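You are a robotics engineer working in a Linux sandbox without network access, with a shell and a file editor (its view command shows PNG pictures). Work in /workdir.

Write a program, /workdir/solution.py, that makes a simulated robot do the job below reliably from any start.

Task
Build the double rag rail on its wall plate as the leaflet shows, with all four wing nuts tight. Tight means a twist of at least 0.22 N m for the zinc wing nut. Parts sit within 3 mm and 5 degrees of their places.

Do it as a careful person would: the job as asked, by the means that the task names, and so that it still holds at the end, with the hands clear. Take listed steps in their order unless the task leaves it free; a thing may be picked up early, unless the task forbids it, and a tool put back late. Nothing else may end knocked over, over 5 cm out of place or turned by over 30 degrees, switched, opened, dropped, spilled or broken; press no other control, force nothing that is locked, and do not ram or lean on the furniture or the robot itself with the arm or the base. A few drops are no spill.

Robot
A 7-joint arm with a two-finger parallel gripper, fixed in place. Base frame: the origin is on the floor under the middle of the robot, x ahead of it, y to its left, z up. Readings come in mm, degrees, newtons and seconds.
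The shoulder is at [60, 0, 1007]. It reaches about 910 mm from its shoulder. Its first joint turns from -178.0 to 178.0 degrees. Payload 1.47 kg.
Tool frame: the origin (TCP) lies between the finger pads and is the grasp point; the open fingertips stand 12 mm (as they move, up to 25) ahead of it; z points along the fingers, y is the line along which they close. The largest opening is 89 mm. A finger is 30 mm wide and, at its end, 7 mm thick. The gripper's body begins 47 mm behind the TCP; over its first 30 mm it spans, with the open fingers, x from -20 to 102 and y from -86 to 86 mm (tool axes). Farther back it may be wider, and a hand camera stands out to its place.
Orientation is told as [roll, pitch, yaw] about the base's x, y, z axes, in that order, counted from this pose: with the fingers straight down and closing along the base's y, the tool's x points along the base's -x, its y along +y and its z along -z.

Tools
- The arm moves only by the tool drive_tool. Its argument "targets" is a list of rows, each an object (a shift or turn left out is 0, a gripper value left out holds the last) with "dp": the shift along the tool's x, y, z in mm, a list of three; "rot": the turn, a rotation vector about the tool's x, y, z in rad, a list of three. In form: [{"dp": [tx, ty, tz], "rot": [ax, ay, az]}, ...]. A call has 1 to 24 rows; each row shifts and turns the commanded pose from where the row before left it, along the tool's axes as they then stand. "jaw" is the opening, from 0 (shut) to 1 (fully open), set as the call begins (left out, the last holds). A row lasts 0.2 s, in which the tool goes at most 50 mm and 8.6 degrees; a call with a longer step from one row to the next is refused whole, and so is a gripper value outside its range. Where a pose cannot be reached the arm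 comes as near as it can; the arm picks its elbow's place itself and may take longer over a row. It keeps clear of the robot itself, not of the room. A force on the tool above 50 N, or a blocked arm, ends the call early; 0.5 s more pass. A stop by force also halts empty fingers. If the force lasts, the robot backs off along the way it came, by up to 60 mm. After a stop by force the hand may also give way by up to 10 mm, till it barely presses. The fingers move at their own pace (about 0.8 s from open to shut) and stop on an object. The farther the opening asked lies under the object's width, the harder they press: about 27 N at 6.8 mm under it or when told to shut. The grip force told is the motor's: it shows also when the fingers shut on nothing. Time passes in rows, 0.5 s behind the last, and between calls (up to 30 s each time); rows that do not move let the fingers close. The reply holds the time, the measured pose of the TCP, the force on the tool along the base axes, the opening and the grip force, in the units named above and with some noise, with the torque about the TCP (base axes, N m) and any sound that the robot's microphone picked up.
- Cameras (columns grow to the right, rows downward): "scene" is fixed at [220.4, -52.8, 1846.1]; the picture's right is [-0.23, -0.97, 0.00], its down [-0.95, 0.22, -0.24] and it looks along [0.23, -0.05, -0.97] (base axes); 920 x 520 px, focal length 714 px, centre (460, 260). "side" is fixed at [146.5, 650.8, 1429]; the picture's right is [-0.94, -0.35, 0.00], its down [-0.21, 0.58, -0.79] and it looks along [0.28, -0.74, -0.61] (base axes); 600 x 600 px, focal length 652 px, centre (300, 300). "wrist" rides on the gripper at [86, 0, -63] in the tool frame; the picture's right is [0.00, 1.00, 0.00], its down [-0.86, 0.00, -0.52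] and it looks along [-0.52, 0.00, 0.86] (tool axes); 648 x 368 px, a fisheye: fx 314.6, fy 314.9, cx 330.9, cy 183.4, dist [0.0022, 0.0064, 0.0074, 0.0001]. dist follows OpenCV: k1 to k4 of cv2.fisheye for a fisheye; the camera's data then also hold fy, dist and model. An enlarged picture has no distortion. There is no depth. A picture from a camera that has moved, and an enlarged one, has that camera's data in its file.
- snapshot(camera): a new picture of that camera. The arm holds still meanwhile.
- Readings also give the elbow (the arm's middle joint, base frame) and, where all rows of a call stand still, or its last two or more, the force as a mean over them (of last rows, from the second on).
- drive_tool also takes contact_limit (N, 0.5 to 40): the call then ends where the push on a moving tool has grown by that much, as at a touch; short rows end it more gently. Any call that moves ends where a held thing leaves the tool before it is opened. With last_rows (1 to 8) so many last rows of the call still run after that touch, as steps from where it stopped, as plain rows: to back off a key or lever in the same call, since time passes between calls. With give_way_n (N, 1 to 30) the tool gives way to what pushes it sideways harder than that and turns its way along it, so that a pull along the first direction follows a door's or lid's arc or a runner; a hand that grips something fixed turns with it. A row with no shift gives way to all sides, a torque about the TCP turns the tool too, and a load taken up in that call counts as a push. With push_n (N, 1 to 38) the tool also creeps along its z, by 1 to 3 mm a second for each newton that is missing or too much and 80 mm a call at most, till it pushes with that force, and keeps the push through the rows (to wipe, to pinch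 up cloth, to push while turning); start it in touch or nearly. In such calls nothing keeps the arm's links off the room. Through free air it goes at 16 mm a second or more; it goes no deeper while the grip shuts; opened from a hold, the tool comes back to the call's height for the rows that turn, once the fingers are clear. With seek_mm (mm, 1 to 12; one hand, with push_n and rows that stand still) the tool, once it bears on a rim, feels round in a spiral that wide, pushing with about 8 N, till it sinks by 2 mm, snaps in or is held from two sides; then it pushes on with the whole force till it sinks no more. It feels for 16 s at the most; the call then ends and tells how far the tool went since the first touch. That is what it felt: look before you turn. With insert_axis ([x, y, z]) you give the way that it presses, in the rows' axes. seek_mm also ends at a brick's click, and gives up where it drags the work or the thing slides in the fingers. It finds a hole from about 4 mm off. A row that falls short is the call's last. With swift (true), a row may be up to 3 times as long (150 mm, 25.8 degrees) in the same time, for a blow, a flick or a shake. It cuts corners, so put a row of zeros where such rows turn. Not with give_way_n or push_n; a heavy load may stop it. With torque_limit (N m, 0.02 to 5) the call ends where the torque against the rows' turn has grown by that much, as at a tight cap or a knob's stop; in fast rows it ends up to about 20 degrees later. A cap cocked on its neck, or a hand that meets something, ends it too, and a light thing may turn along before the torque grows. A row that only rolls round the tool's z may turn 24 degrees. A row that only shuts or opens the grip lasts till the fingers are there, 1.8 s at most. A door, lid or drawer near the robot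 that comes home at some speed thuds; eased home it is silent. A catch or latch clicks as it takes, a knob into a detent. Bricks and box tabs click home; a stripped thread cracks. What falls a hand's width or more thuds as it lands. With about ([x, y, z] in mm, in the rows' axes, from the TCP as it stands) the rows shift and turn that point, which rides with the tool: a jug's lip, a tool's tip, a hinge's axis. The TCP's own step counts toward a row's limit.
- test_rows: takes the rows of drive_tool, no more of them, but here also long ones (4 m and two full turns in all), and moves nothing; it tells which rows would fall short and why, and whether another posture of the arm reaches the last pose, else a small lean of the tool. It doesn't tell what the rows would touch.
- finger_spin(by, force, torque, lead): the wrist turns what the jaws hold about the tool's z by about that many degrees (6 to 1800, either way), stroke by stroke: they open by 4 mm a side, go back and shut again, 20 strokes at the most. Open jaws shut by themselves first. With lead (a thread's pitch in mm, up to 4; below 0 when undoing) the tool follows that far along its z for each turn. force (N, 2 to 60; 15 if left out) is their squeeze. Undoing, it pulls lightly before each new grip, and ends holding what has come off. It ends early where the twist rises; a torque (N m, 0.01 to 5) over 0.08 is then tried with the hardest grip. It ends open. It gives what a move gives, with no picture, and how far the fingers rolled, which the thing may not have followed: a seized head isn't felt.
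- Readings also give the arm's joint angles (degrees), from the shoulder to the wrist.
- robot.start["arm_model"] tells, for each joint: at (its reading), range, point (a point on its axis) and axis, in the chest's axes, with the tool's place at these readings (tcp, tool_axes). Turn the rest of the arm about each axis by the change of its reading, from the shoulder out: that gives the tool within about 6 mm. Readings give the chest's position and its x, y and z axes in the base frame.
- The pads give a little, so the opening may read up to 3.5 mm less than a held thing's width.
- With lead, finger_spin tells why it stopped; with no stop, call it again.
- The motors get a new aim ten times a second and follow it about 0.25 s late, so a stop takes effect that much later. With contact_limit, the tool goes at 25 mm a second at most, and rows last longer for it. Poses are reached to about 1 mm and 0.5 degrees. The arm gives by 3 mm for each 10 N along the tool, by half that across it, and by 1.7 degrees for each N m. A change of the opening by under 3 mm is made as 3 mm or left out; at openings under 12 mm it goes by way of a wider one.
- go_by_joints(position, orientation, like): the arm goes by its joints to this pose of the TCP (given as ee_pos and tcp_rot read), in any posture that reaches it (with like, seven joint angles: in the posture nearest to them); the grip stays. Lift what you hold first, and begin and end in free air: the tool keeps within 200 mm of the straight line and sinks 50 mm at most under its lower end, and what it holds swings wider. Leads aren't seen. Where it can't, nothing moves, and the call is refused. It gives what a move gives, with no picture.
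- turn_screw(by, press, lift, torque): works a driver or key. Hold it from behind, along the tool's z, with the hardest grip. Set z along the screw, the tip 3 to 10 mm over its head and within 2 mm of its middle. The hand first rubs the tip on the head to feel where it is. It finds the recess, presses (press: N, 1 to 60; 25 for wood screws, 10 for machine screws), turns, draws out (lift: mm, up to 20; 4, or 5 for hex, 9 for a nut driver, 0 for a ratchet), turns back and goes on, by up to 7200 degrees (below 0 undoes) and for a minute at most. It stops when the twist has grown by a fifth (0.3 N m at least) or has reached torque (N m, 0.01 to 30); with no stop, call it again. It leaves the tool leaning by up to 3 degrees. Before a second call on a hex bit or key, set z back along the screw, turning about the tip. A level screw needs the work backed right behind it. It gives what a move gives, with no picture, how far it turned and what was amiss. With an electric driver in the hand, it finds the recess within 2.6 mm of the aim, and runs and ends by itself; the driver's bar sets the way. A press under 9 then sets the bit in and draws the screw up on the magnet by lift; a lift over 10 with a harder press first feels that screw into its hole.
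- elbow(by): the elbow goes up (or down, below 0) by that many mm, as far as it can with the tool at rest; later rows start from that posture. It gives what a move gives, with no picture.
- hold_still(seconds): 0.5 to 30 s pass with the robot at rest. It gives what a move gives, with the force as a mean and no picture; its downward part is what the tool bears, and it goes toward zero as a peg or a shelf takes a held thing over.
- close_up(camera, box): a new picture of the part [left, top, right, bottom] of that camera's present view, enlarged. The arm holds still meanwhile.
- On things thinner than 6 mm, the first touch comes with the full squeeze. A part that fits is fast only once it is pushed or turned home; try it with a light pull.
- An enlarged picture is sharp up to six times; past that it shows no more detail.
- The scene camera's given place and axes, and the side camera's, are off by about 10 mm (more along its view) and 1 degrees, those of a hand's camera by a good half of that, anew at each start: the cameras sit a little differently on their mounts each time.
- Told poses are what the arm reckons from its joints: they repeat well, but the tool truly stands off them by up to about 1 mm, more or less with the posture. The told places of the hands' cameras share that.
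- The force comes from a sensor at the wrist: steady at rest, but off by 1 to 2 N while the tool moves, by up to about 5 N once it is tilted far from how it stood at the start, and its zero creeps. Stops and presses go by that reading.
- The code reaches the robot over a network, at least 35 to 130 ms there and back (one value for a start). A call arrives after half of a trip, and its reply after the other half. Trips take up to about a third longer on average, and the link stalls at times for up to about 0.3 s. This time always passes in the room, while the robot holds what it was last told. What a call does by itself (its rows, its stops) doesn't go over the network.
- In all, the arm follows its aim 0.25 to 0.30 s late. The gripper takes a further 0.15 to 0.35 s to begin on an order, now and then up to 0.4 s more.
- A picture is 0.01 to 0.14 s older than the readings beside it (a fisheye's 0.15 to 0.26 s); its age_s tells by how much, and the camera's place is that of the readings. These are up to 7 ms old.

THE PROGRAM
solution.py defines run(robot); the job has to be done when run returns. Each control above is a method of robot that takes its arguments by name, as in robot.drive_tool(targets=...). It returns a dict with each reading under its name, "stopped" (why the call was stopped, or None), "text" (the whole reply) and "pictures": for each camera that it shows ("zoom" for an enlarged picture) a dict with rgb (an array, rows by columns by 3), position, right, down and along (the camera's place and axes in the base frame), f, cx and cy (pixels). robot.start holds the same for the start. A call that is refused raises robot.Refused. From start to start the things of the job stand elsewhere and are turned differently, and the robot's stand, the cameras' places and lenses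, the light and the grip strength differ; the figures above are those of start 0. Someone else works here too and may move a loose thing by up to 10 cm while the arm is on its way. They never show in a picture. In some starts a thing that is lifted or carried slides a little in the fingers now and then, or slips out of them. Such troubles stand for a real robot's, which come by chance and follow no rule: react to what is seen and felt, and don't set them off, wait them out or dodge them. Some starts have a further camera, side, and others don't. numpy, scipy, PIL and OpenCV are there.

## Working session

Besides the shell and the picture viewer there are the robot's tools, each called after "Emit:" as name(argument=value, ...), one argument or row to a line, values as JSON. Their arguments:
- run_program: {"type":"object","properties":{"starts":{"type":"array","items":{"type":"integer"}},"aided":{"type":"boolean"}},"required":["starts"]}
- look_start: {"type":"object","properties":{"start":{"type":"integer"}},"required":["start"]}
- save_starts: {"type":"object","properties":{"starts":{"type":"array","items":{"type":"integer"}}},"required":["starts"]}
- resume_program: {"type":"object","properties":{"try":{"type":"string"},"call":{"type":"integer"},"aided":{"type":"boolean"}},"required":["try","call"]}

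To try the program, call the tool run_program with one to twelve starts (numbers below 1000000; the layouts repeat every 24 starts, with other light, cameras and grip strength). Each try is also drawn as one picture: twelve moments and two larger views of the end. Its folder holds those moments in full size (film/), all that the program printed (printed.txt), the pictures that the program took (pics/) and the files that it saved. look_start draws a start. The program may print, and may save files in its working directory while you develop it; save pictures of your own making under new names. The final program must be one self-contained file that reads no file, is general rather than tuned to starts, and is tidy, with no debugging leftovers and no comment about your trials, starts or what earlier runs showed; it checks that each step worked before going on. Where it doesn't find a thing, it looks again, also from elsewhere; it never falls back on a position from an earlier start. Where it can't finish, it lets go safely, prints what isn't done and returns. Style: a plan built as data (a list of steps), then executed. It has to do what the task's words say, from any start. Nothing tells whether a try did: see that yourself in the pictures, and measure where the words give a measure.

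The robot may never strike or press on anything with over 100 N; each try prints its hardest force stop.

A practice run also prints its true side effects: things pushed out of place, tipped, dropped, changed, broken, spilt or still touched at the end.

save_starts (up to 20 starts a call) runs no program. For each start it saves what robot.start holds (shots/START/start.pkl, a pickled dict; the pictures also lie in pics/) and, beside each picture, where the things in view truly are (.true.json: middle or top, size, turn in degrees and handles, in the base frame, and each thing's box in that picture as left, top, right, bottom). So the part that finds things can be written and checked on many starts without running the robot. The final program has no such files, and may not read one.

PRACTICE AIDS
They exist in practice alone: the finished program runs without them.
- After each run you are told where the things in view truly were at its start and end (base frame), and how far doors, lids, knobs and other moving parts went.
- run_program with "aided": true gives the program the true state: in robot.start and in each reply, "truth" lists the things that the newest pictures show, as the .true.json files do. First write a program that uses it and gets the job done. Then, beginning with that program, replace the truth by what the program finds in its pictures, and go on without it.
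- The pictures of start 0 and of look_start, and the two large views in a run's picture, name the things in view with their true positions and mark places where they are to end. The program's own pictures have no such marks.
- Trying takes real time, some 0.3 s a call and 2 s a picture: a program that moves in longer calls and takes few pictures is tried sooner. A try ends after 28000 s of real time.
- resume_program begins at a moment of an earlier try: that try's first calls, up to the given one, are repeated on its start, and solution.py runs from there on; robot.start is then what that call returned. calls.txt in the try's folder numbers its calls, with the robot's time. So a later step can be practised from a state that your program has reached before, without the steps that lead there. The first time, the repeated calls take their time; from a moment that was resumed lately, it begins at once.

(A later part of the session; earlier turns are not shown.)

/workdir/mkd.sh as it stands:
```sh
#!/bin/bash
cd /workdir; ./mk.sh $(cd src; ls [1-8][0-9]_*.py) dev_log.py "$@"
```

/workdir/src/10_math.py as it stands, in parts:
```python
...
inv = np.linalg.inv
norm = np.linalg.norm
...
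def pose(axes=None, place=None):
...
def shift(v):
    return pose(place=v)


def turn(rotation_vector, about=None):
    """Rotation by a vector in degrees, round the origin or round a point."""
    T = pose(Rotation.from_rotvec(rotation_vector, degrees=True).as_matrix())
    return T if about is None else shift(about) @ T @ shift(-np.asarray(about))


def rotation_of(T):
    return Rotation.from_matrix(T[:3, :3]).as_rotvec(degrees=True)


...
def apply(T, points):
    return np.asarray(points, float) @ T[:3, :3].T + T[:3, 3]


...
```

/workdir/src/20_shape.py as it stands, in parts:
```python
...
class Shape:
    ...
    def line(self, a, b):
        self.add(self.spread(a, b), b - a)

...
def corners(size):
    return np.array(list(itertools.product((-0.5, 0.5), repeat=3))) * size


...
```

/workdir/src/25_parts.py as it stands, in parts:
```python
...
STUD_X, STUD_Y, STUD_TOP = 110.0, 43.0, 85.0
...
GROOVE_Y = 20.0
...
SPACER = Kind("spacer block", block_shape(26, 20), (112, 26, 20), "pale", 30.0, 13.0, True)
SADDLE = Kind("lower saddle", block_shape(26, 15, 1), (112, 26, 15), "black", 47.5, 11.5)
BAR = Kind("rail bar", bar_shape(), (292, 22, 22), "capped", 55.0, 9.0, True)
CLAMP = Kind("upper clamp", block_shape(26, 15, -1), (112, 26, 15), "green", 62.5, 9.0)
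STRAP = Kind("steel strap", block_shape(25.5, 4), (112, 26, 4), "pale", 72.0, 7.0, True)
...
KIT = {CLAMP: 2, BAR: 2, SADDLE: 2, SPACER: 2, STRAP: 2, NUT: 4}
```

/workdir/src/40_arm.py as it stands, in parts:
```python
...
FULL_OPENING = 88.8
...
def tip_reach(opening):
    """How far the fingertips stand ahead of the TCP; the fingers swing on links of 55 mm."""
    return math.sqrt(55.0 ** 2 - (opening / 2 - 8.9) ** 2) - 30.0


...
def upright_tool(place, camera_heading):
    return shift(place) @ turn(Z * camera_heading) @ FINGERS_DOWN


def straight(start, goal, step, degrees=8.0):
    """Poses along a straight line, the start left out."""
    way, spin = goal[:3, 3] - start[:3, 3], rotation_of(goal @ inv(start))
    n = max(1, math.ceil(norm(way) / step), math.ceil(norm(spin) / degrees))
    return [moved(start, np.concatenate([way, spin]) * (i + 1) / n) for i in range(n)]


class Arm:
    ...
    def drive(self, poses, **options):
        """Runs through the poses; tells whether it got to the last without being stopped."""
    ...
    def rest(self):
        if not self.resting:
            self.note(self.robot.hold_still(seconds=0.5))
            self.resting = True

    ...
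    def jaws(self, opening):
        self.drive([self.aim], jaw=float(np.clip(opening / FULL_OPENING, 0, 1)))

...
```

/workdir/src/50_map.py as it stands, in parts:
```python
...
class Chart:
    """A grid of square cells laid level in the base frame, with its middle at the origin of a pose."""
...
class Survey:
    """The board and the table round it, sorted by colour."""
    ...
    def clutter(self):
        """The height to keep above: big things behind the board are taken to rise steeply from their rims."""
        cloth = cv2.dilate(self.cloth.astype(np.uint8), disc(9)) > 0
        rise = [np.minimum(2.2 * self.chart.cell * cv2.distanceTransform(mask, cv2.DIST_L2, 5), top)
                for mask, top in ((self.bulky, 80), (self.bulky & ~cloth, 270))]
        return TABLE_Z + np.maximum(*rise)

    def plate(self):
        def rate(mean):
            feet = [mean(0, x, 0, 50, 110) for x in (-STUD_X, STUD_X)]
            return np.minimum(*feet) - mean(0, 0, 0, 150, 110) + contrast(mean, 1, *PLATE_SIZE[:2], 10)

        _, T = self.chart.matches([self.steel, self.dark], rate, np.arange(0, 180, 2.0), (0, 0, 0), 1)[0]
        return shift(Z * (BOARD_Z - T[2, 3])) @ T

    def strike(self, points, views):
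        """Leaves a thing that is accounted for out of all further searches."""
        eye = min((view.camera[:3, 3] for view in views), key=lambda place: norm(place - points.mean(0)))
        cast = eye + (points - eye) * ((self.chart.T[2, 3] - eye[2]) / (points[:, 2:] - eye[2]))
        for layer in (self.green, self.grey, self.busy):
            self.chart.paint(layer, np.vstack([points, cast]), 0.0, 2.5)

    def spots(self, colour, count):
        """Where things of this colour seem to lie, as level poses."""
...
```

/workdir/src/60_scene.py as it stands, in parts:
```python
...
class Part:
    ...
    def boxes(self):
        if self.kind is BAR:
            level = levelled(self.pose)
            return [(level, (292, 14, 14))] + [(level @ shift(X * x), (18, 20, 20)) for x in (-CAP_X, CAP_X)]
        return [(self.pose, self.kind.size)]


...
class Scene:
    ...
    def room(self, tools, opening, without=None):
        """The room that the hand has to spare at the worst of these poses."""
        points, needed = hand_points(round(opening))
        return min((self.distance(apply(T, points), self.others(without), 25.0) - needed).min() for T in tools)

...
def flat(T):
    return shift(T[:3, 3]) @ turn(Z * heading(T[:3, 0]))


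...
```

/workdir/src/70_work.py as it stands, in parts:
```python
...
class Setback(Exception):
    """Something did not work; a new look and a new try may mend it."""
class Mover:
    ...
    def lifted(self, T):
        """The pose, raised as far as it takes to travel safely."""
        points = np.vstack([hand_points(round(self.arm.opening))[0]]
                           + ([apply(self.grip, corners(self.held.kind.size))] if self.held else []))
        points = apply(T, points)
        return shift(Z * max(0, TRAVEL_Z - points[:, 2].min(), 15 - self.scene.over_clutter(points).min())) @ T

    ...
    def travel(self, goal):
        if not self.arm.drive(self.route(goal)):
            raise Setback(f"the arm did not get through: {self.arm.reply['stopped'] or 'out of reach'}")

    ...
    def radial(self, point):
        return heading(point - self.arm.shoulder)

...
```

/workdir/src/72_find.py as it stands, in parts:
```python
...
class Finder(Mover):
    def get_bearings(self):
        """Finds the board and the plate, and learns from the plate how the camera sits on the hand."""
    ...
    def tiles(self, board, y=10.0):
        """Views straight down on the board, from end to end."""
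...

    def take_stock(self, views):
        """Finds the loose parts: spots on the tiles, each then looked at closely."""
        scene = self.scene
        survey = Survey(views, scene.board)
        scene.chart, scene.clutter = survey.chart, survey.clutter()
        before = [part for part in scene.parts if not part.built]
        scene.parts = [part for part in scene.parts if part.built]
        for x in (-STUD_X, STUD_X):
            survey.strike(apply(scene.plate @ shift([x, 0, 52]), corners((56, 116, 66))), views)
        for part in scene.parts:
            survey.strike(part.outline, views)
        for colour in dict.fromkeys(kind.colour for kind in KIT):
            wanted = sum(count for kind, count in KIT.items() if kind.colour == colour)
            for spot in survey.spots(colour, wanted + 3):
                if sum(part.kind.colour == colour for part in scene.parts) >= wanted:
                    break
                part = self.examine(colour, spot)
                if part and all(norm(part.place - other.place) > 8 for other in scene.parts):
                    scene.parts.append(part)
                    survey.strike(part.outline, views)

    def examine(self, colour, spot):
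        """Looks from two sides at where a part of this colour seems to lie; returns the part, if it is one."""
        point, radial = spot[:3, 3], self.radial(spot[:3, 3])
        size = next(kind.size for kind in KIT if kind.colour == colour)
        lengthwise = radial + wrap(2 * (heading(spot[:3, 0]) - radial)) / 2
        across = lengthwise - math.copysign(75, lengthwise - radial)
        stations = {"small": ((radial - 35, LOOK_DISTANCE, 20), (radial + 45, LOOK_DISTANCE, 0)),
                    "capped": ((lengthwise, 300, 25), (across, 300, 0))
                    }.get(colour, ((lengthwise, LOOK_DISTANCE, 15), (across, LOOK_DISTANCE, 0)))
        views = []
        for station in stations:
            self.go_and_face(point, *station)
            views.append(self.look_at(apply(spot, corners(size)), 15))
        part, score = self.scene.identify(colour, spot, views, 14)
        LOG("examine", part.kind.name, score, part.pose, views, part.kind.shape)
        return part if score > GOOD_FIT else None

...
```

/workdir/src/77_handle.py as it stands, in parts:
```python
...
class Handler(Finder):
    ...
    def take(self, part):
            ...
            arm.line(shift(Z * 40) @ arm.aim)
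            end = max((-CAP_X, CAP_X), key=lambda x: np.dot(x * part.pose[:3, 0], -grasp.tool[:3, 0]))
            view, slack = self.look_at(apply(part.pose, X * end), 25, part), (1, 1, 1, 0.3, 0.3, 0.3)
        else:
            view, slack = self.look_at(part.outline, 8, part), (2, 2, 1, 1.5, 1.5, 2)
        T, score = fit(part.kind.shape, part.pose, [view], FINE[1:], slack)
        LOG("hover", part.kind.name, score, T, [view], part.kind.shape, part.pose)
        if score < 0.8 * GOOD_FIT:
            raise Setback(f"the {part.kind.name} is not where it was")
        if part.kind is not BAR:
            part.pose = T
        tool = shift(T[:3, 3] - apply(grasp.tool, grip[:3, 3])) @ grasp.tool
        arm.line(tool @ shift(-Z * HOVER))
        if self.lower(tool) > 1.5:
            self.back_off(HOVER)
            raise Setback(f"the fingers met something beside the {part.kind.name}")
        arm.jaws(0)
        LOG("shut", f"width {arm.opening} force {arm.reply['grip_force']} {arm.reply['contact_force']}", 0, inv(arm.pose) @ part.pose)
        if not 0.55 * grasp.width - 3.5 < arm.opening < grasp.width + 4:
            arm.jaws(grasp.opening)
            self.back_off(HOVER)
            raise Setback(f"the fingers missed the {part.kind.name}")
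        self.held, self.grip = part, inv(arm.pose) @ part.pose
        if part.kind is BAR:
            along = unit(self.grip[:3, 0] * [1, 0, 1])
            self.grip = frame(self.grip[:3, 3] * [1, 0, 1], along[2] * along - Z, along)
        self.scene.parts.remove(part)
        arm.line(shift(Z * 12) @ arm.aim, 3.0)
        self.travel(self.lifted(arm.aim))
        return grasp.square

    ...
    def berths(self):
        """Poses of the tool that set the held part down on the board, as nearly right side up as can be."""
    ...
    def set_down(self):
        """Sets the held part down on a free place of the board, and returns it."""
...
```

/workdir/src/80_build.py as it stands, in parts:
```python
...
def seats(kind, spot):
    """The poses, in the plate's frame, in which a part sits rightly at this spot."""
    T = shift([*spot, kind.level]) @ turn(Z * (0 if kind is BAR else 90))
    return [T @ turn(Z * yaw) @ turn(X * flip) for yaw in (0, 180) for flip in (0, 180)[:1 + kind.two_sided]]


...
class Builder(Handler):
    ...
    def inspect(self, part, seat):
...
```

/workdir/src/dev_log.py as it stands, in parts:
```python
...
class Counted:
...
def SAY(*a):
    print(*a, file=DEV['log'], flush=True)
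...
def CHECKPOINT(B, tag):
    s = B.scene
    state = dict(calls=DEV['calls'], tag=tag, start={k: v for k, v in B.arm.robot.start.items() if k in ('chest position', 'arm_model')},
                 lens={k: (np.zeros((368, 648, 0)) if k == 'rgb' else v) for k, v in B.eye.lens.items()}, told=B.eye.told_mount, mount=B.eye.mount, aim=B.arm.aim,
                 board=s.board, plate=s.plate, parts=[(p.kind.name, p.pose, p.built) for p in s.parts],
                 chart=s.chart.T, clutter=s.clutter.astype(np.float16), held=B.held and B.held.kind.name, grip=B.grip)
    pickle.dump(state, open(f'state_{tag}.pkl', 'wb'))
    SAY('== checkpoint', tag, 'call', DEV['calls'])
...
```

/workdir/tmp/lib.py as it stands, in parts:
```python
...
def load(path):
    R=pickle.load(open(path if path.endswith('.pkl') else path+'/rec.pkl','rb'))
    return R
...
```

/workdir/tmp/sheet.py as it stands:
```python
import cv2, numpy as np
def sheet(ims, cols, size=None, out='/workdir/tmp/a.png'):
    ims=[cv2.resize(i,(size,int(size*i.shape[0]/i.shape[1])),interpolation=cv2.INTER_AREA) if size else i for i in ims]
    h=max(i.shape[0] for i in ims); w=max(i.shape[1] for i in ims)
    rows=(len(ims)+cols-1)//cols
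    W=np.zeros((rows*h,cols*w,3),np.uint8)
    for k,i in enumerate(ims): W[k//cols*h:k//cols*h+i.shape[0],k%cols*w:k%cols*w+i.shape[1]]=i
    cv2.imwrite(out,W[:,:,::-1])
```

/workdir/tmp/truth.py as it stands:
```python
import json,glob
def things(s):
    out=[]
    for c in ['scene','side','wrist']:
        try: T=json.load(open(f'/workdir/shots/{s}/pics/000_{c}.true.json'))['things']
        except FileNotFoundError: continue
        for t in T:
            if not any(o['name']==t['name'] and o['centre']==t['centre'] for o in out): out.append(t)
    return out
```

View /workdir/tmp/a.png

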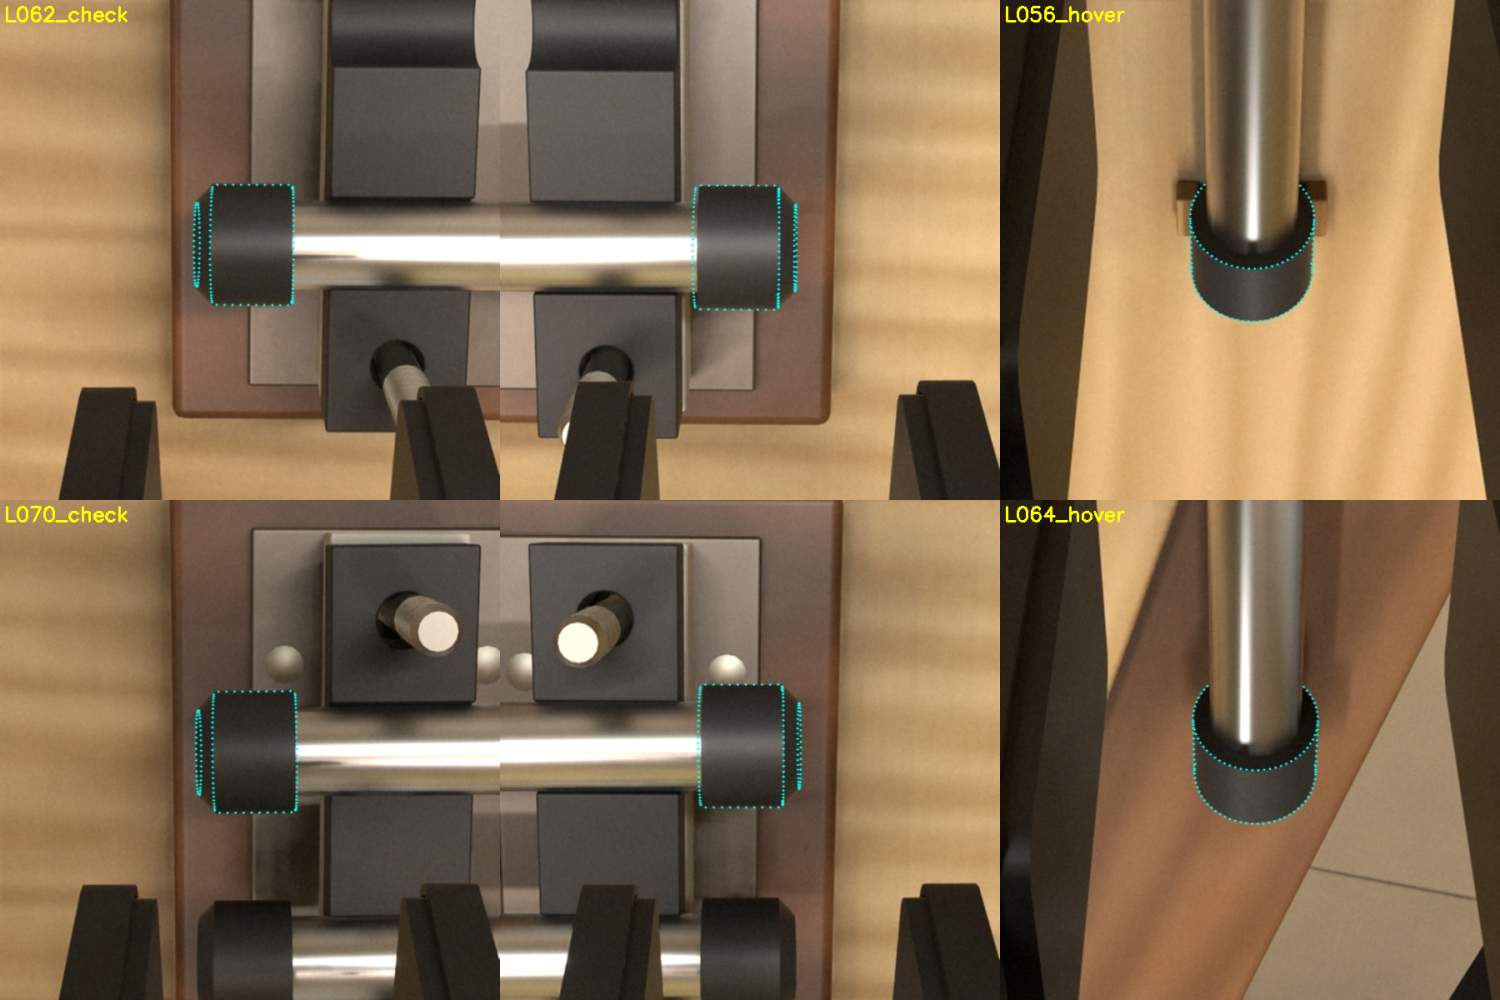

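```bash
cd /workdir; cat > tmp/ed.py <<'E'
def sub(f,a,b):
    s=open('/workdir/src/'+f).read(); assert s.count(a)==1,(f,a,s.count(a)); open('/workdir/src/'+f,'w').write(s.replace(a,b))
def between(f,a,b,new):
    """replace from the start of a up to (not including) b"""
    s=open('/workdir/src/'+f).read(); i=s.index(a); j=s.index(b,i) if b else len(s); open('/workdir/src/'+f,'w').write(s[:i]+new+s[j:])
E
cd tmp; python3 - <<'E'
from ed import *
sub('60_scene.py','(18, 20, 20))','(18, 22, 22))')
sub('25_parts.py','"green", 62.5, 9.0)','"green", 62.5, 7.0)')
between('72_find.py','    def take_stock','    def examine','''    def take_stock(self, views):
        """Finds the loose parts: spots on the tiles, each looked at closely unless it is known already."""
        scene = self.scene
        survey = Survey(views, scene.board)
        scene.chart, scene.clutter = survey.chart, survey.clutter()
        known = [part for part in scene.parts if not part.built]
        scene.parts = [part for part in scene.parts if part.built]
        for x in (-STUD_X, STUD_X):
            survey.strike(apply(scene.plate @ shift([x, 0, 52]), corners((56, 116, 66))), views)
        for part in scene.parts:
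            survey.strike(part.outline, views)
        for colour in dict.fromkeys(kind.colour for kind in KIT):
            wanted = sum(count for kind, count in KIT.items() if kind.colour == colour)
            alike = [part for part in known if part.kind.colour == colour]
            for spot in survey.spots(colour, wanted + 3) + [flat(part.pose) for part in alike]:
                if sum(part.kind.colour == colour for part in scene.parts) >= wanted:
                    break
                part = next((part for part in alike if 0 < norm((part.place - spot[:3, 3])[:2]) < 10), None)
                part = part or self.examine(colour, spot)
                if part and all(norm(part.place - other.place) > 8 for other in scene.parts):
                    scene.parts.append(part)
                    survey.strike(part.outline, views)

''')
sub('77_handle.py','''            raise Setback(f"the {part.kind.name} is not where it was")
''','''            self.scene.parts.remove(part)
            raise Setback(f"the {part.kind.name} is not where it was")
''')
s=open('/workdir/src/80_build.py').read()
s=s.rstrip()+'''

    def recover(self):
        """Frees the hand and looks at the table anew."""
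        if self.held and self.arm.opening > 2.5:
            self.set_down()
        self.held = None
        self.travel(self.lifted(self.arm.aim))
        self.arm.jaws(FULL_OPENING)
        self.take_stock(self.tiles(self.scene.board))


'''
open('/workdir/src/80_build.py','w').write(s)
E
cd ..; cat > src/e6.py <<'E'
def attempt(B, f, *a):
    for _ in range(4):
        try:
            return f(*a)
        except Setback as e:
            SAY('!!! SETBACK', e); B.recover()
    raise Setback('gave up')
def run(robot):
    B = Builder(Counted(robot))
    try:
        B.get_bearings(); CHECKPOINT(B, 'found')
        i = 0
        for kind in (SPACER, SADDLE, BAR, CLAMP, STRAP):
            for side in (-1, 1):
                attempt(B, B.install, kind, (0, side * GROOVE_Y) if kind is BAR else (side * STUD_X, 0))
                i += 1; CHECKPOINT(B, str(i))
        for p in list(B.scene.parts):
            if p.kind is BAR: B.inspect(p, min(seats(BAR, (0, -20)) + seats(BAR, (0, 20)), key=lambda s: np.abs(B.scene.plate @ s - p.pose).sum()))
        for w in (0, 16, 26, 38):
            for T in B.berths.__func__ and [None]: pass
            P = apply(B.scene.board, [0, -80, 0])
            B.arm.jaws(w); B.travel(upright_tool(P + Z * 35, B.radial(P)))
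            B.arm.drive(straight(B.arm.aim, shift(-Z * 22) @ B.arm.aim, 0.5), contact_limit=2.0)
            B.arm.rest(); SAY('touch', w, B.arm.opening, B.arm.pose[2, 3] - B.scene.plate[2, 3], tip_reach(B.arm.opening), B.arm.reply['contact_force'])
            B.arm.line(shift(Z * 20) @ B.arm.aim)
        B.travel(B.lifted(B.arm.aim)); CHECKPOINT(B, 'end')
    except Exception:
        SAY(traceback.format_exc()); print(traceback.format_exc()[-400:])
E
./mkd.sh e6.py
```

```text
(no output)
```

Emit:
run_program(
  starts=[0],
)

```text
start 0: the program ran to its end; ended at 1106 s after 925 calls; force stops 0; side effects: none; picture: runs/011_start0/film.png
truly, at the start (base frame, mm): wall plate middle [510.0, -120.0, 791.0], turned -90.0 degrees; spacer block middle [515.0, 90.0, 759.0], turned -90.0 degrees; lower saddle middle [526.0, 182.0, 756.0], turned -85.0 degrees; upper clamp middle [537.0, 274.0, 753.0], turned -165.0 degrees; steel strap middle [378.0, 215.0, 760.0], turned -90.0 degrees; rail bar middle [398.0, -120.0, 760.0], turned -90.0 degrees; spacer block middle [515.0, -454.0, 759.0], turned -90.0 degrees; lower saddle middle [515.0, -330.0, 756.0], turned -90.0 degrees; upper clamp middle [501.0, -392.0, 756.0], turned -113.0 degrees; steel strap middle [378.0, -455.0, 760.0], turned -90.0 degrees; rail bar middle [318.0, -184.0, 758.0], turned -73.0 degrees; zinc wing nut middle [299.0, 177.0, 750.0], turned 93.0 degrees; zinc wing nut middle [321.0, 27.0, 757.0], turned -35.0 degrees; zinc wing nut middle [571.0, -506.0, 748.0], turned -58.0 degrees; zinc wing nut middle [498.0, -512.0, 748.0], turned 7.0 degrees
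truly, at the end (base frame, mm): wall plate middle [510.0, -120.0, 791.0], turned -90.0 degrees; spacer block middle [511.0, -9.0, 780.0], turned -90.0 degrees; lower saddle middle [510.0, -10.0, 797.0], turned -90.0 degrees; upper clamp middle [537.0, 274.0, 753.0], turned -165.0 degrees; steel strap middle [378.0, 215.0, 760.0], turned -90.0 degrees; rail bar middle [491.0, -119.0, 805.0], turned -90.0 degrees; spacer block middle [511.0, -230.0, 780.0], turned -90.0 degrees; lower saddle middle [511.0, -230.0, 797.0], turned -90.0 degrees; upper clamp middle [496.0, 116.0, 756.0], turned -75.0 degrees; steel strap middle [378.0, -455.0, 760.0], turned -90.0 degrees; rail bar middle [531.0, -118.0, 805.0], turned -90.0 degrees; zinc wing nut middle [299.0, 177.0, 750.0], turned 93.0 degrees; zinc wing nut middle [321.0, 27.0, 757.0], turned -35.0 degrees; zinc wing nut middle [571.0, -506.0, 748.0], turned -58.0 degrees; zinc wing nut middle [498.0, -512.0, 748.0], turned 7.0 degrees
Traceback (most recent call last):
  File "solution.py", line 1635, in run
    attempt(B, B.install, kind, (0, side * GROOVE_Y) if kind is BAR else (side * STUD_X, 0))
    ~~~~~~~^^^^^^^^^^^^^^^^^^^^^^^^^^^^^^^^^^^^^^^^^^^^^^^^^^^^^^^^^^^^^^^^^^^^^^^^^^^^^^^^^
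  File "solution.py", line 1627, in attempt
    raise Setback('gave up')
<run_path>.Setback: gave up
```

```bash
cd /workdir/runs/011_start0; sed -n '/checkpoint 6/,$p' log.txt
```

```text
== checkpoint 6 call 344
 71 c345 t422 grasp open 38 width 26 square True polar [589. -42. 781.  -1.  -0.  18.] 0.00 [ 0.  -0.  25.3] [180.   0.  -0.]
 72 c349 t427 hover upper clamp 0.86 [ 499.8 -392.6  755.9] [ -0.3   0.1 -23.5] moved [-0.3 -0.4 -0. ] [ 0.4 -0.1 -0.1]
 73 c352 t434 shut width 26.0 force 26.8 [0.2, 0.7, 0.0] 0.00 [-0.1 -0.6 24.3] [-179.5   -0.7   -0.1]
 74 c356 t438 held upper clamp 0.82 [-0.5  0.2 24.2] [-179.3    0.3   -0.2] moved [-0.4  0.7 -0. ] [ 0.2 -0.1 -0.6]
 75 c357 t438 berth [450.  14. 781.  -1.  -0.  -0.] 0.00 [496.2 110.4 756.5] [ 0.   0.  14.2]
 76 c359 t445 short  0.00 [495.3 110.7 780.4] [177.8  22.2   0.3]
 77 c369 t455 examine upper clamp 0.82 [495.4 110.3 755.9] [-0.5 -0.1 14.3]
 78 c370 t455 grasp open 38 width 26 square True polar [449.  14. 781.  -1.  -0.   0.] 0.00 [-0.  -0.  25.3] [-180.   -0.    0.]
 79 c374 t460 hover upper clamp 0.83 [495.  110.2 755.7] [-0.4  0.2 14.3] moved [-0.4 -0.1 -0.2] [0.1 0.3 0.1]
 80 c377 t467 shut width 26.0 force 27.3 [-0.1, 0.7, 0.2] 0.00 [ 0.4  0.3 24. ] [179.9  -0.    0.7]
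 81 c381 t471 held upper clamp 0.81 [ 0.4  0.1 23.7] [-179.6    0.2   -0.5] moved [ 0.  -0.2 -0.3] [ 0.5  0.1 -0.1]
 82 c382 t471 berth [449.  14. 780.  -0.  -0.  -0.] 0.00 [496.  111.3 756.5] [ 0.   0.  14.3]
   call 384 drive_tool {'contact_limit': 4.0} t: 475.2 | ee_pos: [494.8, 111.9, 779.8] | tcp_rot: [0.4, 0.3, -165.5] | contact_force: [0.0, 0.5, 0.2] | ft_torque: [-0.08, -0.01, 0.01] | gripper_width: 26.0 | grip_force: 26.7 | joint angles: [63.1, 22.4, -47.5, 132.3, 28.4, 35.2, -20.3] | elbow: [160.0, 111.2, 1264.0] | joints allow a turn about the tool's z of: [220.0, -170.0] | chest position: [-0.0, 0.0, 1006.9] | chest axes: [[1.0, 0.0, 0.0], [0.0, 1.0, 0.0], [0.0, 0.0, 1.0]] | stopped in row 9: the force on the tool changed by as much as was asked; the commanded pose now lies on the row's line, as far along as the tool got
 83 c384 t475 short  0.14 [494.8 111.9 779.8] [178.2  22.7   0.5]
 84 c394 t484 examine upper clamp 0.82 [495.4 112.3 755.9] [-0.4 -0.1 14.5]
 85 c395 t484 grasp open 38 width 26 square True polar [450.  14. 781.  -0.  -0.   0.] 0.00 [-0.  -0.  25.3] [-180.    0.    0.]
 86 c399 t490 hover upper clamp 0.83 [495.3 112.1 755.6] [-0.3  0.1 14.5] moved [-0.1 -0.2 -0.3] [ 0.1  0.2 -0. ]
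 87 c402 t497 shut width 26.0 force 26.9 [-0.1, 0.4, -0.1] 0.00 [ 0.1 -0.4 25. ] [-179.9   -0.2   -0.4]
 88 c406 t500 held upper clamp 0.81 [ 0.1  0.2 24.6] [-179.7    0.2   -0.3] moved [ 0.   0.5 -0.4] [ 0.2  0.1 -0.2]
 89 c407 t500 berth [450.  15. 781.  -0.  -0.  -0.] 0.00 [495.7 112.5 756.5] [-0.   0.  14.5]
 90 c409 t504 short  0.00 [495.7 112.5 780.8] [178.4  22.7   0.4]
 91 c419 t513 examine upper clamp 0.82 [496.2 112.7 755.9] [-0.5 -0.1 14.6]
 92 c420 t513 grasp open 38 width 26 square True polar [451.  15. 781.  -1.  -0.   0.] 0.00 [ 0.   0.  25.3] [-180.    0.   -0.]
 93 c424 t519 hover upper clamp 0.83 [495.9 112.2 755.7] [-0.4  0.2 14.6] moved [-0.3 -0.5 -0.2] [ 0.   0.3 -0. ]
 94 c427 t526 shut width 26.0 force 26.9 [-0.1, 0.5, -0.2] 0.00 [ 0.4 -0.8 23.4] [-179.7    0.    -0.4]
 95 c431 t530 held upper clamp 0.87 [ 0.3  0.2 23.2] [-179.3    0.2   -0.2] moved [-0.1  1.  -0.2] [ 0.5  0.1 -0.1]
 96 c432 t530 berth [450.  15. 780.  -1.  -0.  -0.] 0.00 [495.7 112.4 756.5] [-0.  -0.  14.5]
   call 434 drive_tool {'contact_limit': 4.0} t: 534.3 | ee_pos: [496.2, 112.7, 779.2] | tcp_rot: [0.7, 0.0, -165.9] | contact_force: [-0.2, 0.1, -0.1] | ft_torque: [-0.02, -0.04, 0.0] | gripper_width: 26.0 | grip_force: 27.1 | joint angles: [55.7, 20.2, -40.1, 132.1, 22.0, 34.2, -15.2] | elbow: [165.9, 95.9, 1268.3] | joints allow a turn about the tool's z of: [220.0, -180.0] | chest position: [-0.0, 0.0, 1006.9] | chest axes: [[1.0, 0.0, 0.0], [0.0, 1.0, 0.0], [0.0, 0.0, 1.0]] | stopped in row 9: the force on the tool changed by as much as was asked; the commanded pose now lies on the row's line, as far along as the tool got
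 97 c434 t534 short  0.04 [496.2 112.7 779.2] [177.9  22.    0.1]
 98 c444 t543 examine upper clamp 0.82 [496.1 112.5 755.7] [ 0.3  0.2 14.3]
 99 c445 t543 grasp open 38 width 26 square True polar [450.  14. 781.   0.   0.  -0.] 0.00 [ 0.  -0.  25.3] [-180.   -0.   -0.]
100 c449 t549 hover upper clamp 0.83 [495.9 112.3 755.7] [ 0.   0.2 14.3] moved [-0.2 -0.2 -0.1] [-0.3 -0.  -0. ]
101 c452 t556 shut width 26.0 force 26.9 [0.2, 0.0, 0.0] 0.00 [ 0.9 -0.3 24.8] [179.8   0.4   0.5]
102 c456 t559 held upper clamp 0.79 [ 0.5  0.2 24.4] [179.8  -0.4   0.4] moved [-0.4  0.5 -0.5] [ 0.   0.1 -0.5]
103 c457 t559 berth [449.  14. 781.   0.  -0.  -0.] 0.00 [495.7 112.5 756.5] [ 0.  -0.  14.5]
104 c459 t564 short  0.00 [494.7 112.9 780.7] [-178.4  -22.7   -0.4]
105 c469 t572 examine upper clamp 0.81 [495.8 113.2 755.9] [-0.5 -0.2 14.7]
!!! SETBACK the upper clamp does not come to lie well in the hand
106 c496 t603 examine wing nut 0.43 [298.5 176.5 748.7] [63.7 64.4 75.3]
107 c497 t603 grasp open 38 width 26 square True polar [450.  15. 781.  -1.  -0.   0.] 0.00 [ 0.  -0.  25.3] [-180.   -0.   -0.]
108 c501 t613 hover upper clamp 0.83 [495.7 113.3 755.9] [-0.4  0.1 14.7] moved [-0.1  0.1  0. ] [0.1 0.3 0. ]
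109 c504 t620 shut width 26.0 force 26.8 [0.1, 0.4, 0.0] 0.00 [ 0.6  0.2 24.4] [-179.7   -0.1   -0.7]
110 c508 t624 held upper clamp 0.82 [ 0.6  0.1 23.9] [-179.2    0.1   -0.5] moved [-0.  -0.1 -0.5] [ 0.5  0.1 -0.1]
111 c509 t624 berth [449.  15. 780.  -1.  -0.  -0.] 0.00 [495.2 114.4 756.5] [ 0.   0.  14.7]
   call 511 drive_tool {'contact_limit': 4.0} t: 628.0 | ee_pos: [494.1, 114.9, 780.5] | tcp_rot: [0.9, 0.6, -165.2] | contact_force: [-0.4, 0.7, 1.5] | ft_torque: [-0.1, 0.04, 0.0] | gripper_width: 26.0 | grip_force: 26.8 | joint angles: [122.3, -51.4, -103.6, 128.3, -65.0, 58.1, 44.1] | elbow: [229.9, -173.1, 1179.8] | joints allow a turn about the tool's z of: [160.0, -220.0] | chest position: [-0.0, 0.0, 1006.9] | chest axes: [[1.0, 0.0, 0.0], [0.0, 1.0, 0.0], [0.0, 0.0, 1.0]] | stopped in row 9: the force on the tool changed by as much as was asked; the commanded pose now lies on the row's line, as far along as the tool got
112 c511 t628 short  0.60 [494.1 114.9 780.5] [177.7  23.1   1.1]
113 c521 t637 examine upper clamp 0.81 [495.2 114.6 756. ] [-0.6 -0.1 14.8]
114 c522 t637 grasp open 38 width 26 square True polar [450.  15. 781.  -1.  -0.  -0.] 0.00 [-0.   0.  25.3] [-180.   -0.    0.]
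115 c526 t643 hover upper clamp 0.83 [494.9 114.6 755.9] [-0.4  0.1 14.8] moved [-0.3 -0.  -0.1] [0.1 0.2 0. ]
116 c529 t650 shut width 26.0 force 27.0 [0.1, 0.7, 0.4] 0.00 [-0.3  0.  25.4] [-179.9    0.2   -0.3]
117 c533 t654 held upper clamp 0.82 [-0.4  0.1 25. ] [-179.4    0.3   -0.1] moved [-0.1  0.1 -0.4] [ 0.5  0.1 -0.1]
118 c534 t654 berth [450.  15. 782.  -1.  -0.  -0.] 0.00 [495.2 114.4 756.5] [-0.   0.  14.7]
119 c536 t658 short  0.00 [495.5 114.4 781.3] [178.   23.    0.1]
120 c546 t668 examine upper clamp 0.83 [495.4 113.8 756. ] [-0.5 -0.1 14.8]
121 c547 t668 grasp open 38 width 26 square True polar [450.  15. 781.  -0.  -0.   0.] 0.00 [ 0.  -0.  25.3] [180.   0.  -0.]
122 c551 t673 hover upper clamp 0.83 [495.2 113.7 755.9] [-0.4  0.1 14.8] moved [-0.2 -0.1 -0.1] [ 0.   0.2 -0. ]
123 c554 t680 shut width 26.0 force 26.3 [-0.1, 0.6, 0.9] 0.00 [ 0.7 -0.5 24.2] [179.9   0.1   0.4]
124 c558 t683 held upper clamp 0.78 [ 0.7  0.1 23.6] [-179.7    0.    -0.2] moved [ 0.   0.6 -0.6] [ 0.4  0.1 -0.1]
125 c559 t683 berth [449.  15. 780.  -0.  -0.  -0.] 0.00 [495.5 113.3 756.5] [ 0.   0.  14.6]
126 c561 t688 short  0.00 [494.9 113.1 779.8] [178.3  22.5   0.2]
127 c571 t697 examine upper clamp 0.81 [496.3 113.5 756. ] [ 0.4  0.1 14.3]
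128 c572 t697 grasp open 38 width 26 square True polar [451.  15. 781.   0.   0.  -0.] 0.00 [ 0.   0.  25.3] [-180.    0.    0.]
129 c576 t702 hover upper clamp 0.84 [495.5 113.1 756. ] [ 0.1  0.2 14.4] moved [-0.8 -0.4 -0. ] [-0.3  0.1  0.1]
130 c579 t710 shut width 26.0 force 27.0 [-0.3, 0.2, 0.2] 0.00 [ 0.1 -0.9 24.8] [179.8  -0.3   0.6]
131 c583 t713 held upper clamp 0.78 [ 0.3  0.2 24.4] [179.8  -0.2   0.3] moved [ 0.2  1.1 -0.4] [-0.   0.2  0.1]
132 c584 t713 berth [450.  14. 781.   0.  -0.  -0.] 0.00 [495.8 112.2 756.5] [-0.   0.  14.4]
   call 586 drive_tool {'contact_limit': 4.0} t: 717.5 | ee_pos: [496.2, 112.0, 780.5] | tcp_rot: [-0.3, 0.1, -165.8] | contact_force: [-0.3, 0.2, 0.1] | ft_torque: [-0.03, -0.06, 0.0] | gripper_width: 26.0 | grip_force: 26.8 | joint angles: [122.0, -51.0, -104.2, 127.8, -63.1, 57.2, 42.6] | elbow: [228.1, -173.1, 1180.9] | joints allow a turn about the tool's z of: [170.0, -220.0] | chest position: [-0.0, 0.0, 1006.9] | chest axes: [[1.0, 0.0, 0.0], [0.0, 1.0, 0.0], [0.0, 0.0, 1.0]] | stopped in row 9: the force on the tool changed by as much as was asked; the commanded pose now lies on the row's line, as far along as the tool got
133 c586 t718 short  0.15 [496.2 112.  780.5] [-178.3  -22.2   -0.1]
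134 c596 t726 examine upper clamp 0.81 [497.2 111.5 756. ] [ 0.3  0.1 14.3]
135 c597 t726 grasp open 38 width 26 square True polar [451.  14. 781.   0.   0.   0.] 0.00 [ 0.   0.  25.3] [180.   0.   0.]
136 c601 t732 hover upper clamp 0.83 [496.5 111.4 755.8] [ 0.   0.1 14.4] moved [-0.7 -0.1 -0.3] [-0.3 -0.   0.1]
137 c604 t739 shut width 26.0 force 26.6 [-0.2, 0.5, 0.2] 0.00 [ 0.4 -0.2 24.3] [-180.     0.1   -0.3]
138 c608 t742 held upper clamp 0.80 [ 0.2  0.1 23.9] [-180.     0.2   -0.3] moved [-0.1  0.3 -0.4] [-0.   0.  -0.1]
139 c609 t742 berth [450.  14. 780.  -0.  -0.  -0.] 0.00 [496.1 111.  756.5] [ 0.  -0.  14.3]
140 c611 t746 short  0.00 [495.5 111.4 780.2] [-178.6  -22.4   -0.3]
141 c621 t755 examine upper clamp 0.79 [496.2 111.2 756.2] [-0.3 -0.2 14.4]
!!! SETBACK the upper clamp does not come to lie well in the hand
142 c640 t771 grasp open 38 width 26 square True polar [450.  14. 782.  -0.  -0.   0.] 0.00 [-0.  -0.  25.3] [-180.   -0.    0.]
143 c644 t781 hover upper clamp 0.84 [496.2 111.4 756. ] [-0.3  0.1 14.4] moved [ 0.1  0.2 -0.2] [ 0.   0.3 -0. ]
144 c647 t788 shut width 26.0 force 27.3 [-0.1, 1.0, 0.1] 0.00 [-0.5 -0.1 24.2] [179.8   0.4   0.4]
145 c651 t792 held upper clamp 0.79 [-0.4  0.1 23.8] [-180.     0.4   -0.3] moved [ 0.1  0.2 -0.4] [ 0.2  0.1 -0.5]
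146 c652 t792 berth [450.  14. 780.  -0.  -0.  -0.] 0.00 [496.  111.5 756.5] [-0.   0.  14.3]
147 c654 t796 short  0.00 [496.5 111.7 780.3] [-178.6  -22.1   -0.3]
148 c664 t804 examine upper clamp 0.75 [496.7 111.8 756.5] [ 0.1 -0.1 14.3]
149 c665 t804 grasp open 38 width 26 square True polar [451.  14. 782.   0.  -0.  -0.] 0.00 [ 0.  -0.  25.3] [180.   0.  -0.]
150 c669 t810 hover upper clamp 0.82 [496.4 111.6 756.5] [ 0.  -0.1 14.3] moved [-0.3 -0.2  0. ] [-0.  -0.  -0.1]
151 c672 t817 shut width 26.0 force 26.8 [-0.5, 0.5, 0.4] 0.00 [-0.2 -0.2 24.5] [-179.9   -0.1    0. ]
152 c676 t821 held upper clamp 0.80 [-0.5  0.2 24.4] [-180.     0.2   -0.2] moved [-0.3  0.3 -0.2] [-0.1 -0.1 -0.1]
153 c677 t821 berth [450.  14. 781.  -0.  -0.  -0.] 0.00 [496.  111.4 756.5] [ 0.   0.  14.3]
   call 679 drive_tool {'contact_limit': 4.0} t: 826.2 | ee_pos: [496.5, 111.8, 780.7] | tcp_rot: [0.1, 0.1, -165.6] | contact_force: [-0.5, 1.0, -0.1] | ft_torque: [-0.12, -0.12, 0.01] | gripper_width: 26.0 | grip_force: 27.4 | joint angles: [118.4, -75.7, -92.7, 126.3, -80.1, 79.4, 49.1] | elbow: [242.0, -225.0, 1076.9] | joints allow a turn about the tool's z of: [130.0, -220.0] | chest position: [-0.0, 0.0, 1006.9] | chest axes: [[1.0, 0.0, 0.0], [0.0, 1.0, 0.0], [0.0, 0.0, 1.0]] | stopped in row 9: the force on the tool changed by as much as was asked; the commanded pose now lies on the row's line, as far along as the tool got
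154 c679 t826 short  0.32 [496.5 111.8 780.7] [178.5  22.5   0.2]
155 c689 t835 examine upper clamp 0.69 [496.2 111.3 756.9] [-0.2 -0.  14.4]
156 c690 t835 grasp open 38 width 26 square True polar [450.  14. 782.  -0.   0.   0.] 0.00 [-0.   0.  25.3] [-180.   -0.   -0.]
157 c694 t840 hover upper clamp 0.83 [496.3 111.5 756.4] [-0.2 -0.1 14.4] moved [ 0.1  0.3 -0.5] [ 0.1 -0.1  0. ]
158 c697 t847 shut width 26.0 force 26.9 [0.1, 0.2, 0.0] 0.00 [-0.4 -0.3 25.2] [179.8   0.1   0.1]
159 c701 t851 held upper clamp 0.77 [-1.   0.2 25.1] [179.9  -0.1   0.3] moved [-0.6  0.5 -0.1] [ 0.1 -0.1 -0.2]
160 c702 t851 berth [451.  14. 782.   0.  -0.  -0.] 0.00 [496.  111.5 756.5] [-0.  -0.  14.3]
161 c704 t855 short  0.00 [497.2 112.  781.5] [-178.5  -22.7   -0.3]
162 c714 t864 examine upper clamp 0.76 [496.7 111.7 756.9] [-0.1 -0.2 14.2]
163 c715 t864 grasp open 38 width 26 square True polar [451.  14. 782.  -0.  -0.  -0.] 0.00 [ 0.   0.  25.3] [-180.   -0.   -0.]
164 c719 t869 hover upper clamp 0.83 [497.  111.8 756.6] [-0.1 -0.1 14.2] moved [ 0.3  0.1 -0.3] [-0.   0.1 -0. ]
165 c722 t876 shut width 26.0 force 26.6 [0.2, 0.5, 0.2] 0.00 [-0.2  0.3 24.9] [180.   -0.1   0.5]
166 c726 t881 held upper clamp 0.81 [-0.7  0.2 25.1] [-179.9    0.2   -0.7] moved [-0.5 -0.1  0.1] [ 0.1 -0.1 -0.1]
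167 c727 t881 berth [450.  14. 782.  -0.  -0.  -0.] 0.00 [495.7 112.4 756.5] [-0.   0.  14.5]
   call 729 drive_tool {'contact_limit': 4.0} t: 885.2 | ee_pos: [496.6, 113.0, 781.5] | tcp_rot: [0.1, 0.4, -165.8] | contact_force: [-0.6, 0.5, 0.6] | ft_torque: [-0.02, -0.11, 0.02] | gripper_width: 26.0 | grip_force: 26.6 | joint angles: [118.3, -79.4, -91.1, 126.3, -82.5, 82.6, 49.9] | elbow: [243.2, -229.1, 1060.0] | joints allow a turn about the tool's z of: [160.0, -220.0] | chest position: [-0.0, 0.0, 1006.9] | chest axes: [[1.0, 0.0, 0.0], [0.0, 1.0, 0.0], [0.0, 0.0, 1.0]] | stopped in row 9: the force on the tool changed by as much as was asked; the commanded pose now lies on the row's line, as far along as the tool got
168 c729 t885 short  0.41 [496.6 113.  781.5] [178.6  22.2   0.6]
169 c739 t894 examine upper clamp 0.72 [496.5 112.7 756.3] [ 0.3 -0.1 14.3]
170 c740 t894 grasp open 38 width 26 square True polar [451.  14. 782.   0.  -0.  -0.] 0.00 [ 0.  -0.  25.3] [180.   0.  -0.]
171 c744 t899 hover upper clamp 0.83 [496.2 112.7 756. ] [ 0.1  0.1 14.3] moved [-0.3  0.1 -0.3] [-0.3  0.2  0. ]
172 c747 t906 shut width 26.0 force 26.9 [-0.1, 0.9, -0.1] 0.00 [ 0.1 -0.6 25.1] [179.8   0.1   0.6]
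173 c751 t910 held upper clamp 0.78 [-0.4  0.2 24.4] [179.8  -0.4   0.6] moved [-0.4  0.8 -0.7] [-0.   0.  -0.3]
174 c752 t910 berth [450.  14. 781.   0.  -0.  -0.] 0.00 [495.7 112.5 756.5] [ 0.   0.  14.5]
175 c754 t914 short  0.00 [496.3 113.3 780.7] [-178.3  -22.4   -0.4]
176 c764 t923 examine upper clamp 0.78 [496.6 112.6 756.2] [ 0.2  0.2 14.4]
!!! SETBACK the upper clamp does not come to lie well in the hand
177 c783 t940 grasp open 38 width 26 square True polar [451.  14. 782.   0.   0.  -0.] 0.00 [ 0.   0.  25.3] [-180.   -0.   -0.]
178 c787 t950 hover upper clamp 0.82 [496.2 112.7 756. ] [-0.   0.1 14.5] moved [-0.4  0.1 -0.2] [-0.2 -0.1  0.1]
179 c790 t957 shut width 26.0 force 27.2 [-0.2, 0.6, 0.3] 0.00 [-0.3  0.8 24.8] [179.7   0.    0.1]
180 c794 t961 held upper clamp 0.82 [-0.2  0.2 24.2] [-179.9   -0.    -0. ] moved [ 0.  -0.7 -0.6] [ 0.4  0.1 -0. ]
181 c795 t961 berth [450.  15. 781.  -0.  -0.  -0.] 0.00 [495.6 112.9 756.5] [-0.  -0.  14.5]
182 c797 t965 short  0.00 [496.3 113.9 780.9] [178.6  22.6   0. ]
183 c807 t973 examine upper clamp 0.78 [496.7 113.3 756.3] [ 0.2  0.2 14.7]
184 c808 t973 grasp open 38 width 26 square True polar [451.  15. 782.   0.   0.   0.] 0.00 [ 0.  -0.  25.3] [-180.    0.    0.]
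185 c812 t979 hover upper clamp 0.83 [496.1 113.3 756.2] [-0.   0.1 14.8] moved [-0.6 -0.1 -0.1] [-0.2 -0.1  0.1]
186 c815 t986 shut width 26.0 force 27.0 [-0.2, 0.7, 0.1] 0.00 [-0.4  0.7 24.5] [180.    0.2   0.2]
187 c819 t990 held upper clamp 0.80 [-0.5  0.2 24.2] [-179.9    0.3    0. ] moved [-0.2 -0.5 -0.3] [ 0.1  0.2 -0.3]
188 c820 t990 berth [451.  15. 781.  -0.   0.  -0.] 0.00 [495.4 113.6 756.5] [-0.   0.  14.6]
189 c822 t994 short  0.00 [496.3 115.1 780.9] [178.6  22.7   0. ]
190 c832 t1002 examine upper clamp 0.72 [496.2 114.6 756.3] [ 0.  -0.1 14.7]
191 c833 t1002 grasp open 38 width 26 square True polar [451.  15. 782.  -0.  -0.  -0.] 0.00 [ 0.   0.  25.3] [-180.   -0.   -0.]
192 c837 t1008 hover upper clamp 0.83 [495.7 114.7 756.1] [-0.1  0.1 14.6] moved [-0.5  0.1 -0.3] [-0.2  0.2 -0.1]
193 c840 t1015 shut width 26.0 force 26.9 [0.0, 0.4, 0.0] 0.00 [-0.6  0.5 24.1] [-179.9   -0.3   -0.5]
194 c844 t1018 held upper clamp 0.82 [-0.5  0.2 23.6] [-179.8    0.2   -0.4] moved [ 0.  -0.3 -0.6] [ 0.2  0.1 -0.3]
195 c845 t1018 berth [450.  15. 780.  -0.  -0.  -0.] 0.00 [495.  115.2 756.5] [-0.  -0.  14.8]
   call 847 drive_tool {'contact_limit': 4.0} t: 1023.0 | ee_pos: [495.6, 116.2, 779.9] | tcp_rot: [0.3, 0.3, -165.1] | contact_force: [-0.2, 0.8, 0.3] | ft_torque: [-0.1, 0.02, 0.0] | gripper_width: 26.0 | grip_force: 27.0 | joint angles: [119.3, -91.6, -86.3, 126.0, -89.5, 94.0, 50.4] | elbow: [249.0, -230.0, 1002.0] | joints allow a turn about the tool's z of: [120.0, -220.0] | chest position: [-0.0, 0.0, 1006.9] | chest axes: [[1.0, 0.0, 0.0], [0.0, 1.0, 0.0], [0.0, 0.0, 1.0]] | stopped in row 9: the force on the tool changed by as much as was asked; the commanded pose now lies on the row's line, as far along as the tool got
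196 c847 t1023 short  0.33 [495.6 116.2 779.9] [178.2  23.3   0.5]
197 c857 t1032 examine upper clamp 0.77 [495.9 116.1 756.6] [-0.1 -0.1 14.9]
198 c858 t1032 grasp open 38 width 26 square True polar [451.  15. 782.  -0.  -0.   0.] 0.00 [ 0.  -0.  25.3] [180.  -0.   0.]
199 c862 t1038 hover upper clamp 0.83 [495.6 115.8 756.5] [-0.2 -0.1 14.9] moved [-0.3 -0.2 -0.1] [-0.  0.  0.]
200 c865 t1045 shut width 26.0 force 27.2 [-0.1, 0.7, -0.1] 0.00 [-0.3  0.2 25. ] [179.6   0.1  -0.1]
201 c869 t1048 held upper clamp 0.76 [-0.7  0.1 25. ] [179.8  -0.1   0.1] moved [-0.3 -0.  -0. ] [ 0.2 -0.1 -0.1]
202 c870 t1048 berth [451.  15. 781.   0.  -0.  -0.] 0.00 [494.9 115.6 756.5] [ 0.  -0.  14.9]
203 c872 t1052 short  0.00 [496.2 115.8 781.6] [-178.3  -23.5    0. ]
204 c882 t1062 examine upper clamp 0.77 [496.  115.5 756.6] [-0.1 -0.3 15. ]
205 c883 t1062 grasp open 38 width 26 square True polar [451.  15. 782.  -0.  -0.   0.] 0.00 [ 0.   0.  25.3] [180.  -0.   0.]
206 c887 t1067 hover upper clamp 0.83 [496.  115.3 756.3] [-0.1 -0.2 15.1] moved [-0.  -0.2 -0.3] [0.  0.1 0.1]
207 c890 t1074 shut width 26.0 force 27.0 [-0.1, 0.2, 0.2] 0.00 [-0.7 -0.3 25.7] [-179.9    0.6   -0.4]
208 c894 t1077 held upper clamp 0.81 [-1.   0.1 25.5] [-179.8    0.3   -0.6] moved [-0.3  0.5 -0.2] [ 0.1 -0.1  0.2]
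209 c895 t1077 berth [451.  15. 782.  -0.  -0.  -0.] 0.00 [495.1 115.  756.5] [ 0.  -0.  14.8]
210 c897 t1081 short  0.00 [496.5 115.1 781.9] [178.4  23.    0.7]
211 c907 t1090 examine upper clamp 0.77 [496.2 114.8 756.6] [-0.1 -0.3 14.8]
!!! SETBACK the upper clamp does not come to lie well in the hand
Traceback (most recent call last):
  File "solution.py", line 1635, in run
    attempt(B, B.install, kind, (0, side * GROOVE_Y) if kind is BAR else (side * STUD_X, 0))
    ~~~~~~~^^^^^^^^^^^^^^^^^^^^^^^^^^^^^^^^^^^^^^^^^^^^^^^^^^^^^^^^^^^^^^^^^^^^^^^^^^^^^^^^^
  File "solution.py", line 1627, in attempt
    raise Setback('gave up')
<run_path>.Setback: gave up
```

```bash
cd /workdir/tmp; cat >> lib.py <<'E'
KINDS={k.name:k for k in KIT}
def scene_of(path):
    st=pickle.load(open(path,'rb')); s=Scene(st['board'],st['plate'],[Part(KINDS[n],T,b) for n,T,b in st['parts']],Chart(st['chart'],(1200,560),1.5),st['clutter'].astype(np.float32)); return s,st
E
cat > t1.py <<'E'
from lib import *
s,st=scene_of('/workdir/runs/011_start0/state_6.pkl')
for p in s.parts:
    if p.built: T=inv(s.plate)@p.pose; print(p.kind.name,T[:3,3],rotation_of(T))
grip=shift([0,0,24.5])@turn(X*180)
for seat in seats(CLAMP,(-110,0)):
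  for h in range(8):
    T=s.plate@shift(Z*h)@seat@inv(grip); print(h,[round(s.room([t],w),1) for t,w in ((T,27.5),(T,35.5),(T@shift(-Z*30),35.5))])
E
python3 t1.py
```

```text
spacer block [-111.03    1.31   30.21] [ 0.3   0.41 90.1 ]
spacer block [110.48   0.63  30.42] [ 0.16  0.25 89.76]
lower saddle [-109.83    0.96   47.86] [-0.34  0.02 89.96]
lower saddle [110.11   0.81  48.05] [-0.07  0.27 90.07]
rail bar [ -0.54 -20.59  53.15] [-0.18  0.25 -0.19]
rail bar [-0.8  20.82 57.79] [-0.04  1.84 -0.5 ]
0 [np.float64(-3.5), np.float64(-5.0), np.float64(10.0)]
1 [np.float64(-3.4), np.float64(-5.0), np.float64(10.0)]
2 [np.float64(-3.5), np.float64(-5.0), np.float64(10.0)]
3 [np.float64(-3.3), np.float64(-5.0), np.float64(10.0)]
4 [np.float64(-3.3), np.float64(-5.0), np.float64(10.0)]
5 [np.float64(-3.4), np.float64(-5.0), np.float64(10.0)]
6 [np.float64(-3.4), np.float64(-5.0), np.float64(10.0)]
7 [np.float64(-3.4), np.float64(-4.3), np.float64(10.0)]
0 [np.float64(-3.5), np.float64(-5.0), np.float64(10.0)]
1 [np.float64(-3.4), np.float64(-5.0), np.float64(10.0)]
2 [np.float64(-3.5), np.float64(-5.0), np.float64(10.0)]
3 [np.float64(-3.3), np.float64(-5.0), np.float64(10.0)]
4 [np.float64(-3.3), np.float64(-5.0), np.float64(10.0)]
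5 [np.float64(-3.4), np.float64(-5.0), np.float64(10.0)]
6 [np.float64(-3.4), np.float64(-5.0), np.float64(10.0)]
7 [np.float64(-3.4), np.float64(-4.3), np.float64(10.0)]
```

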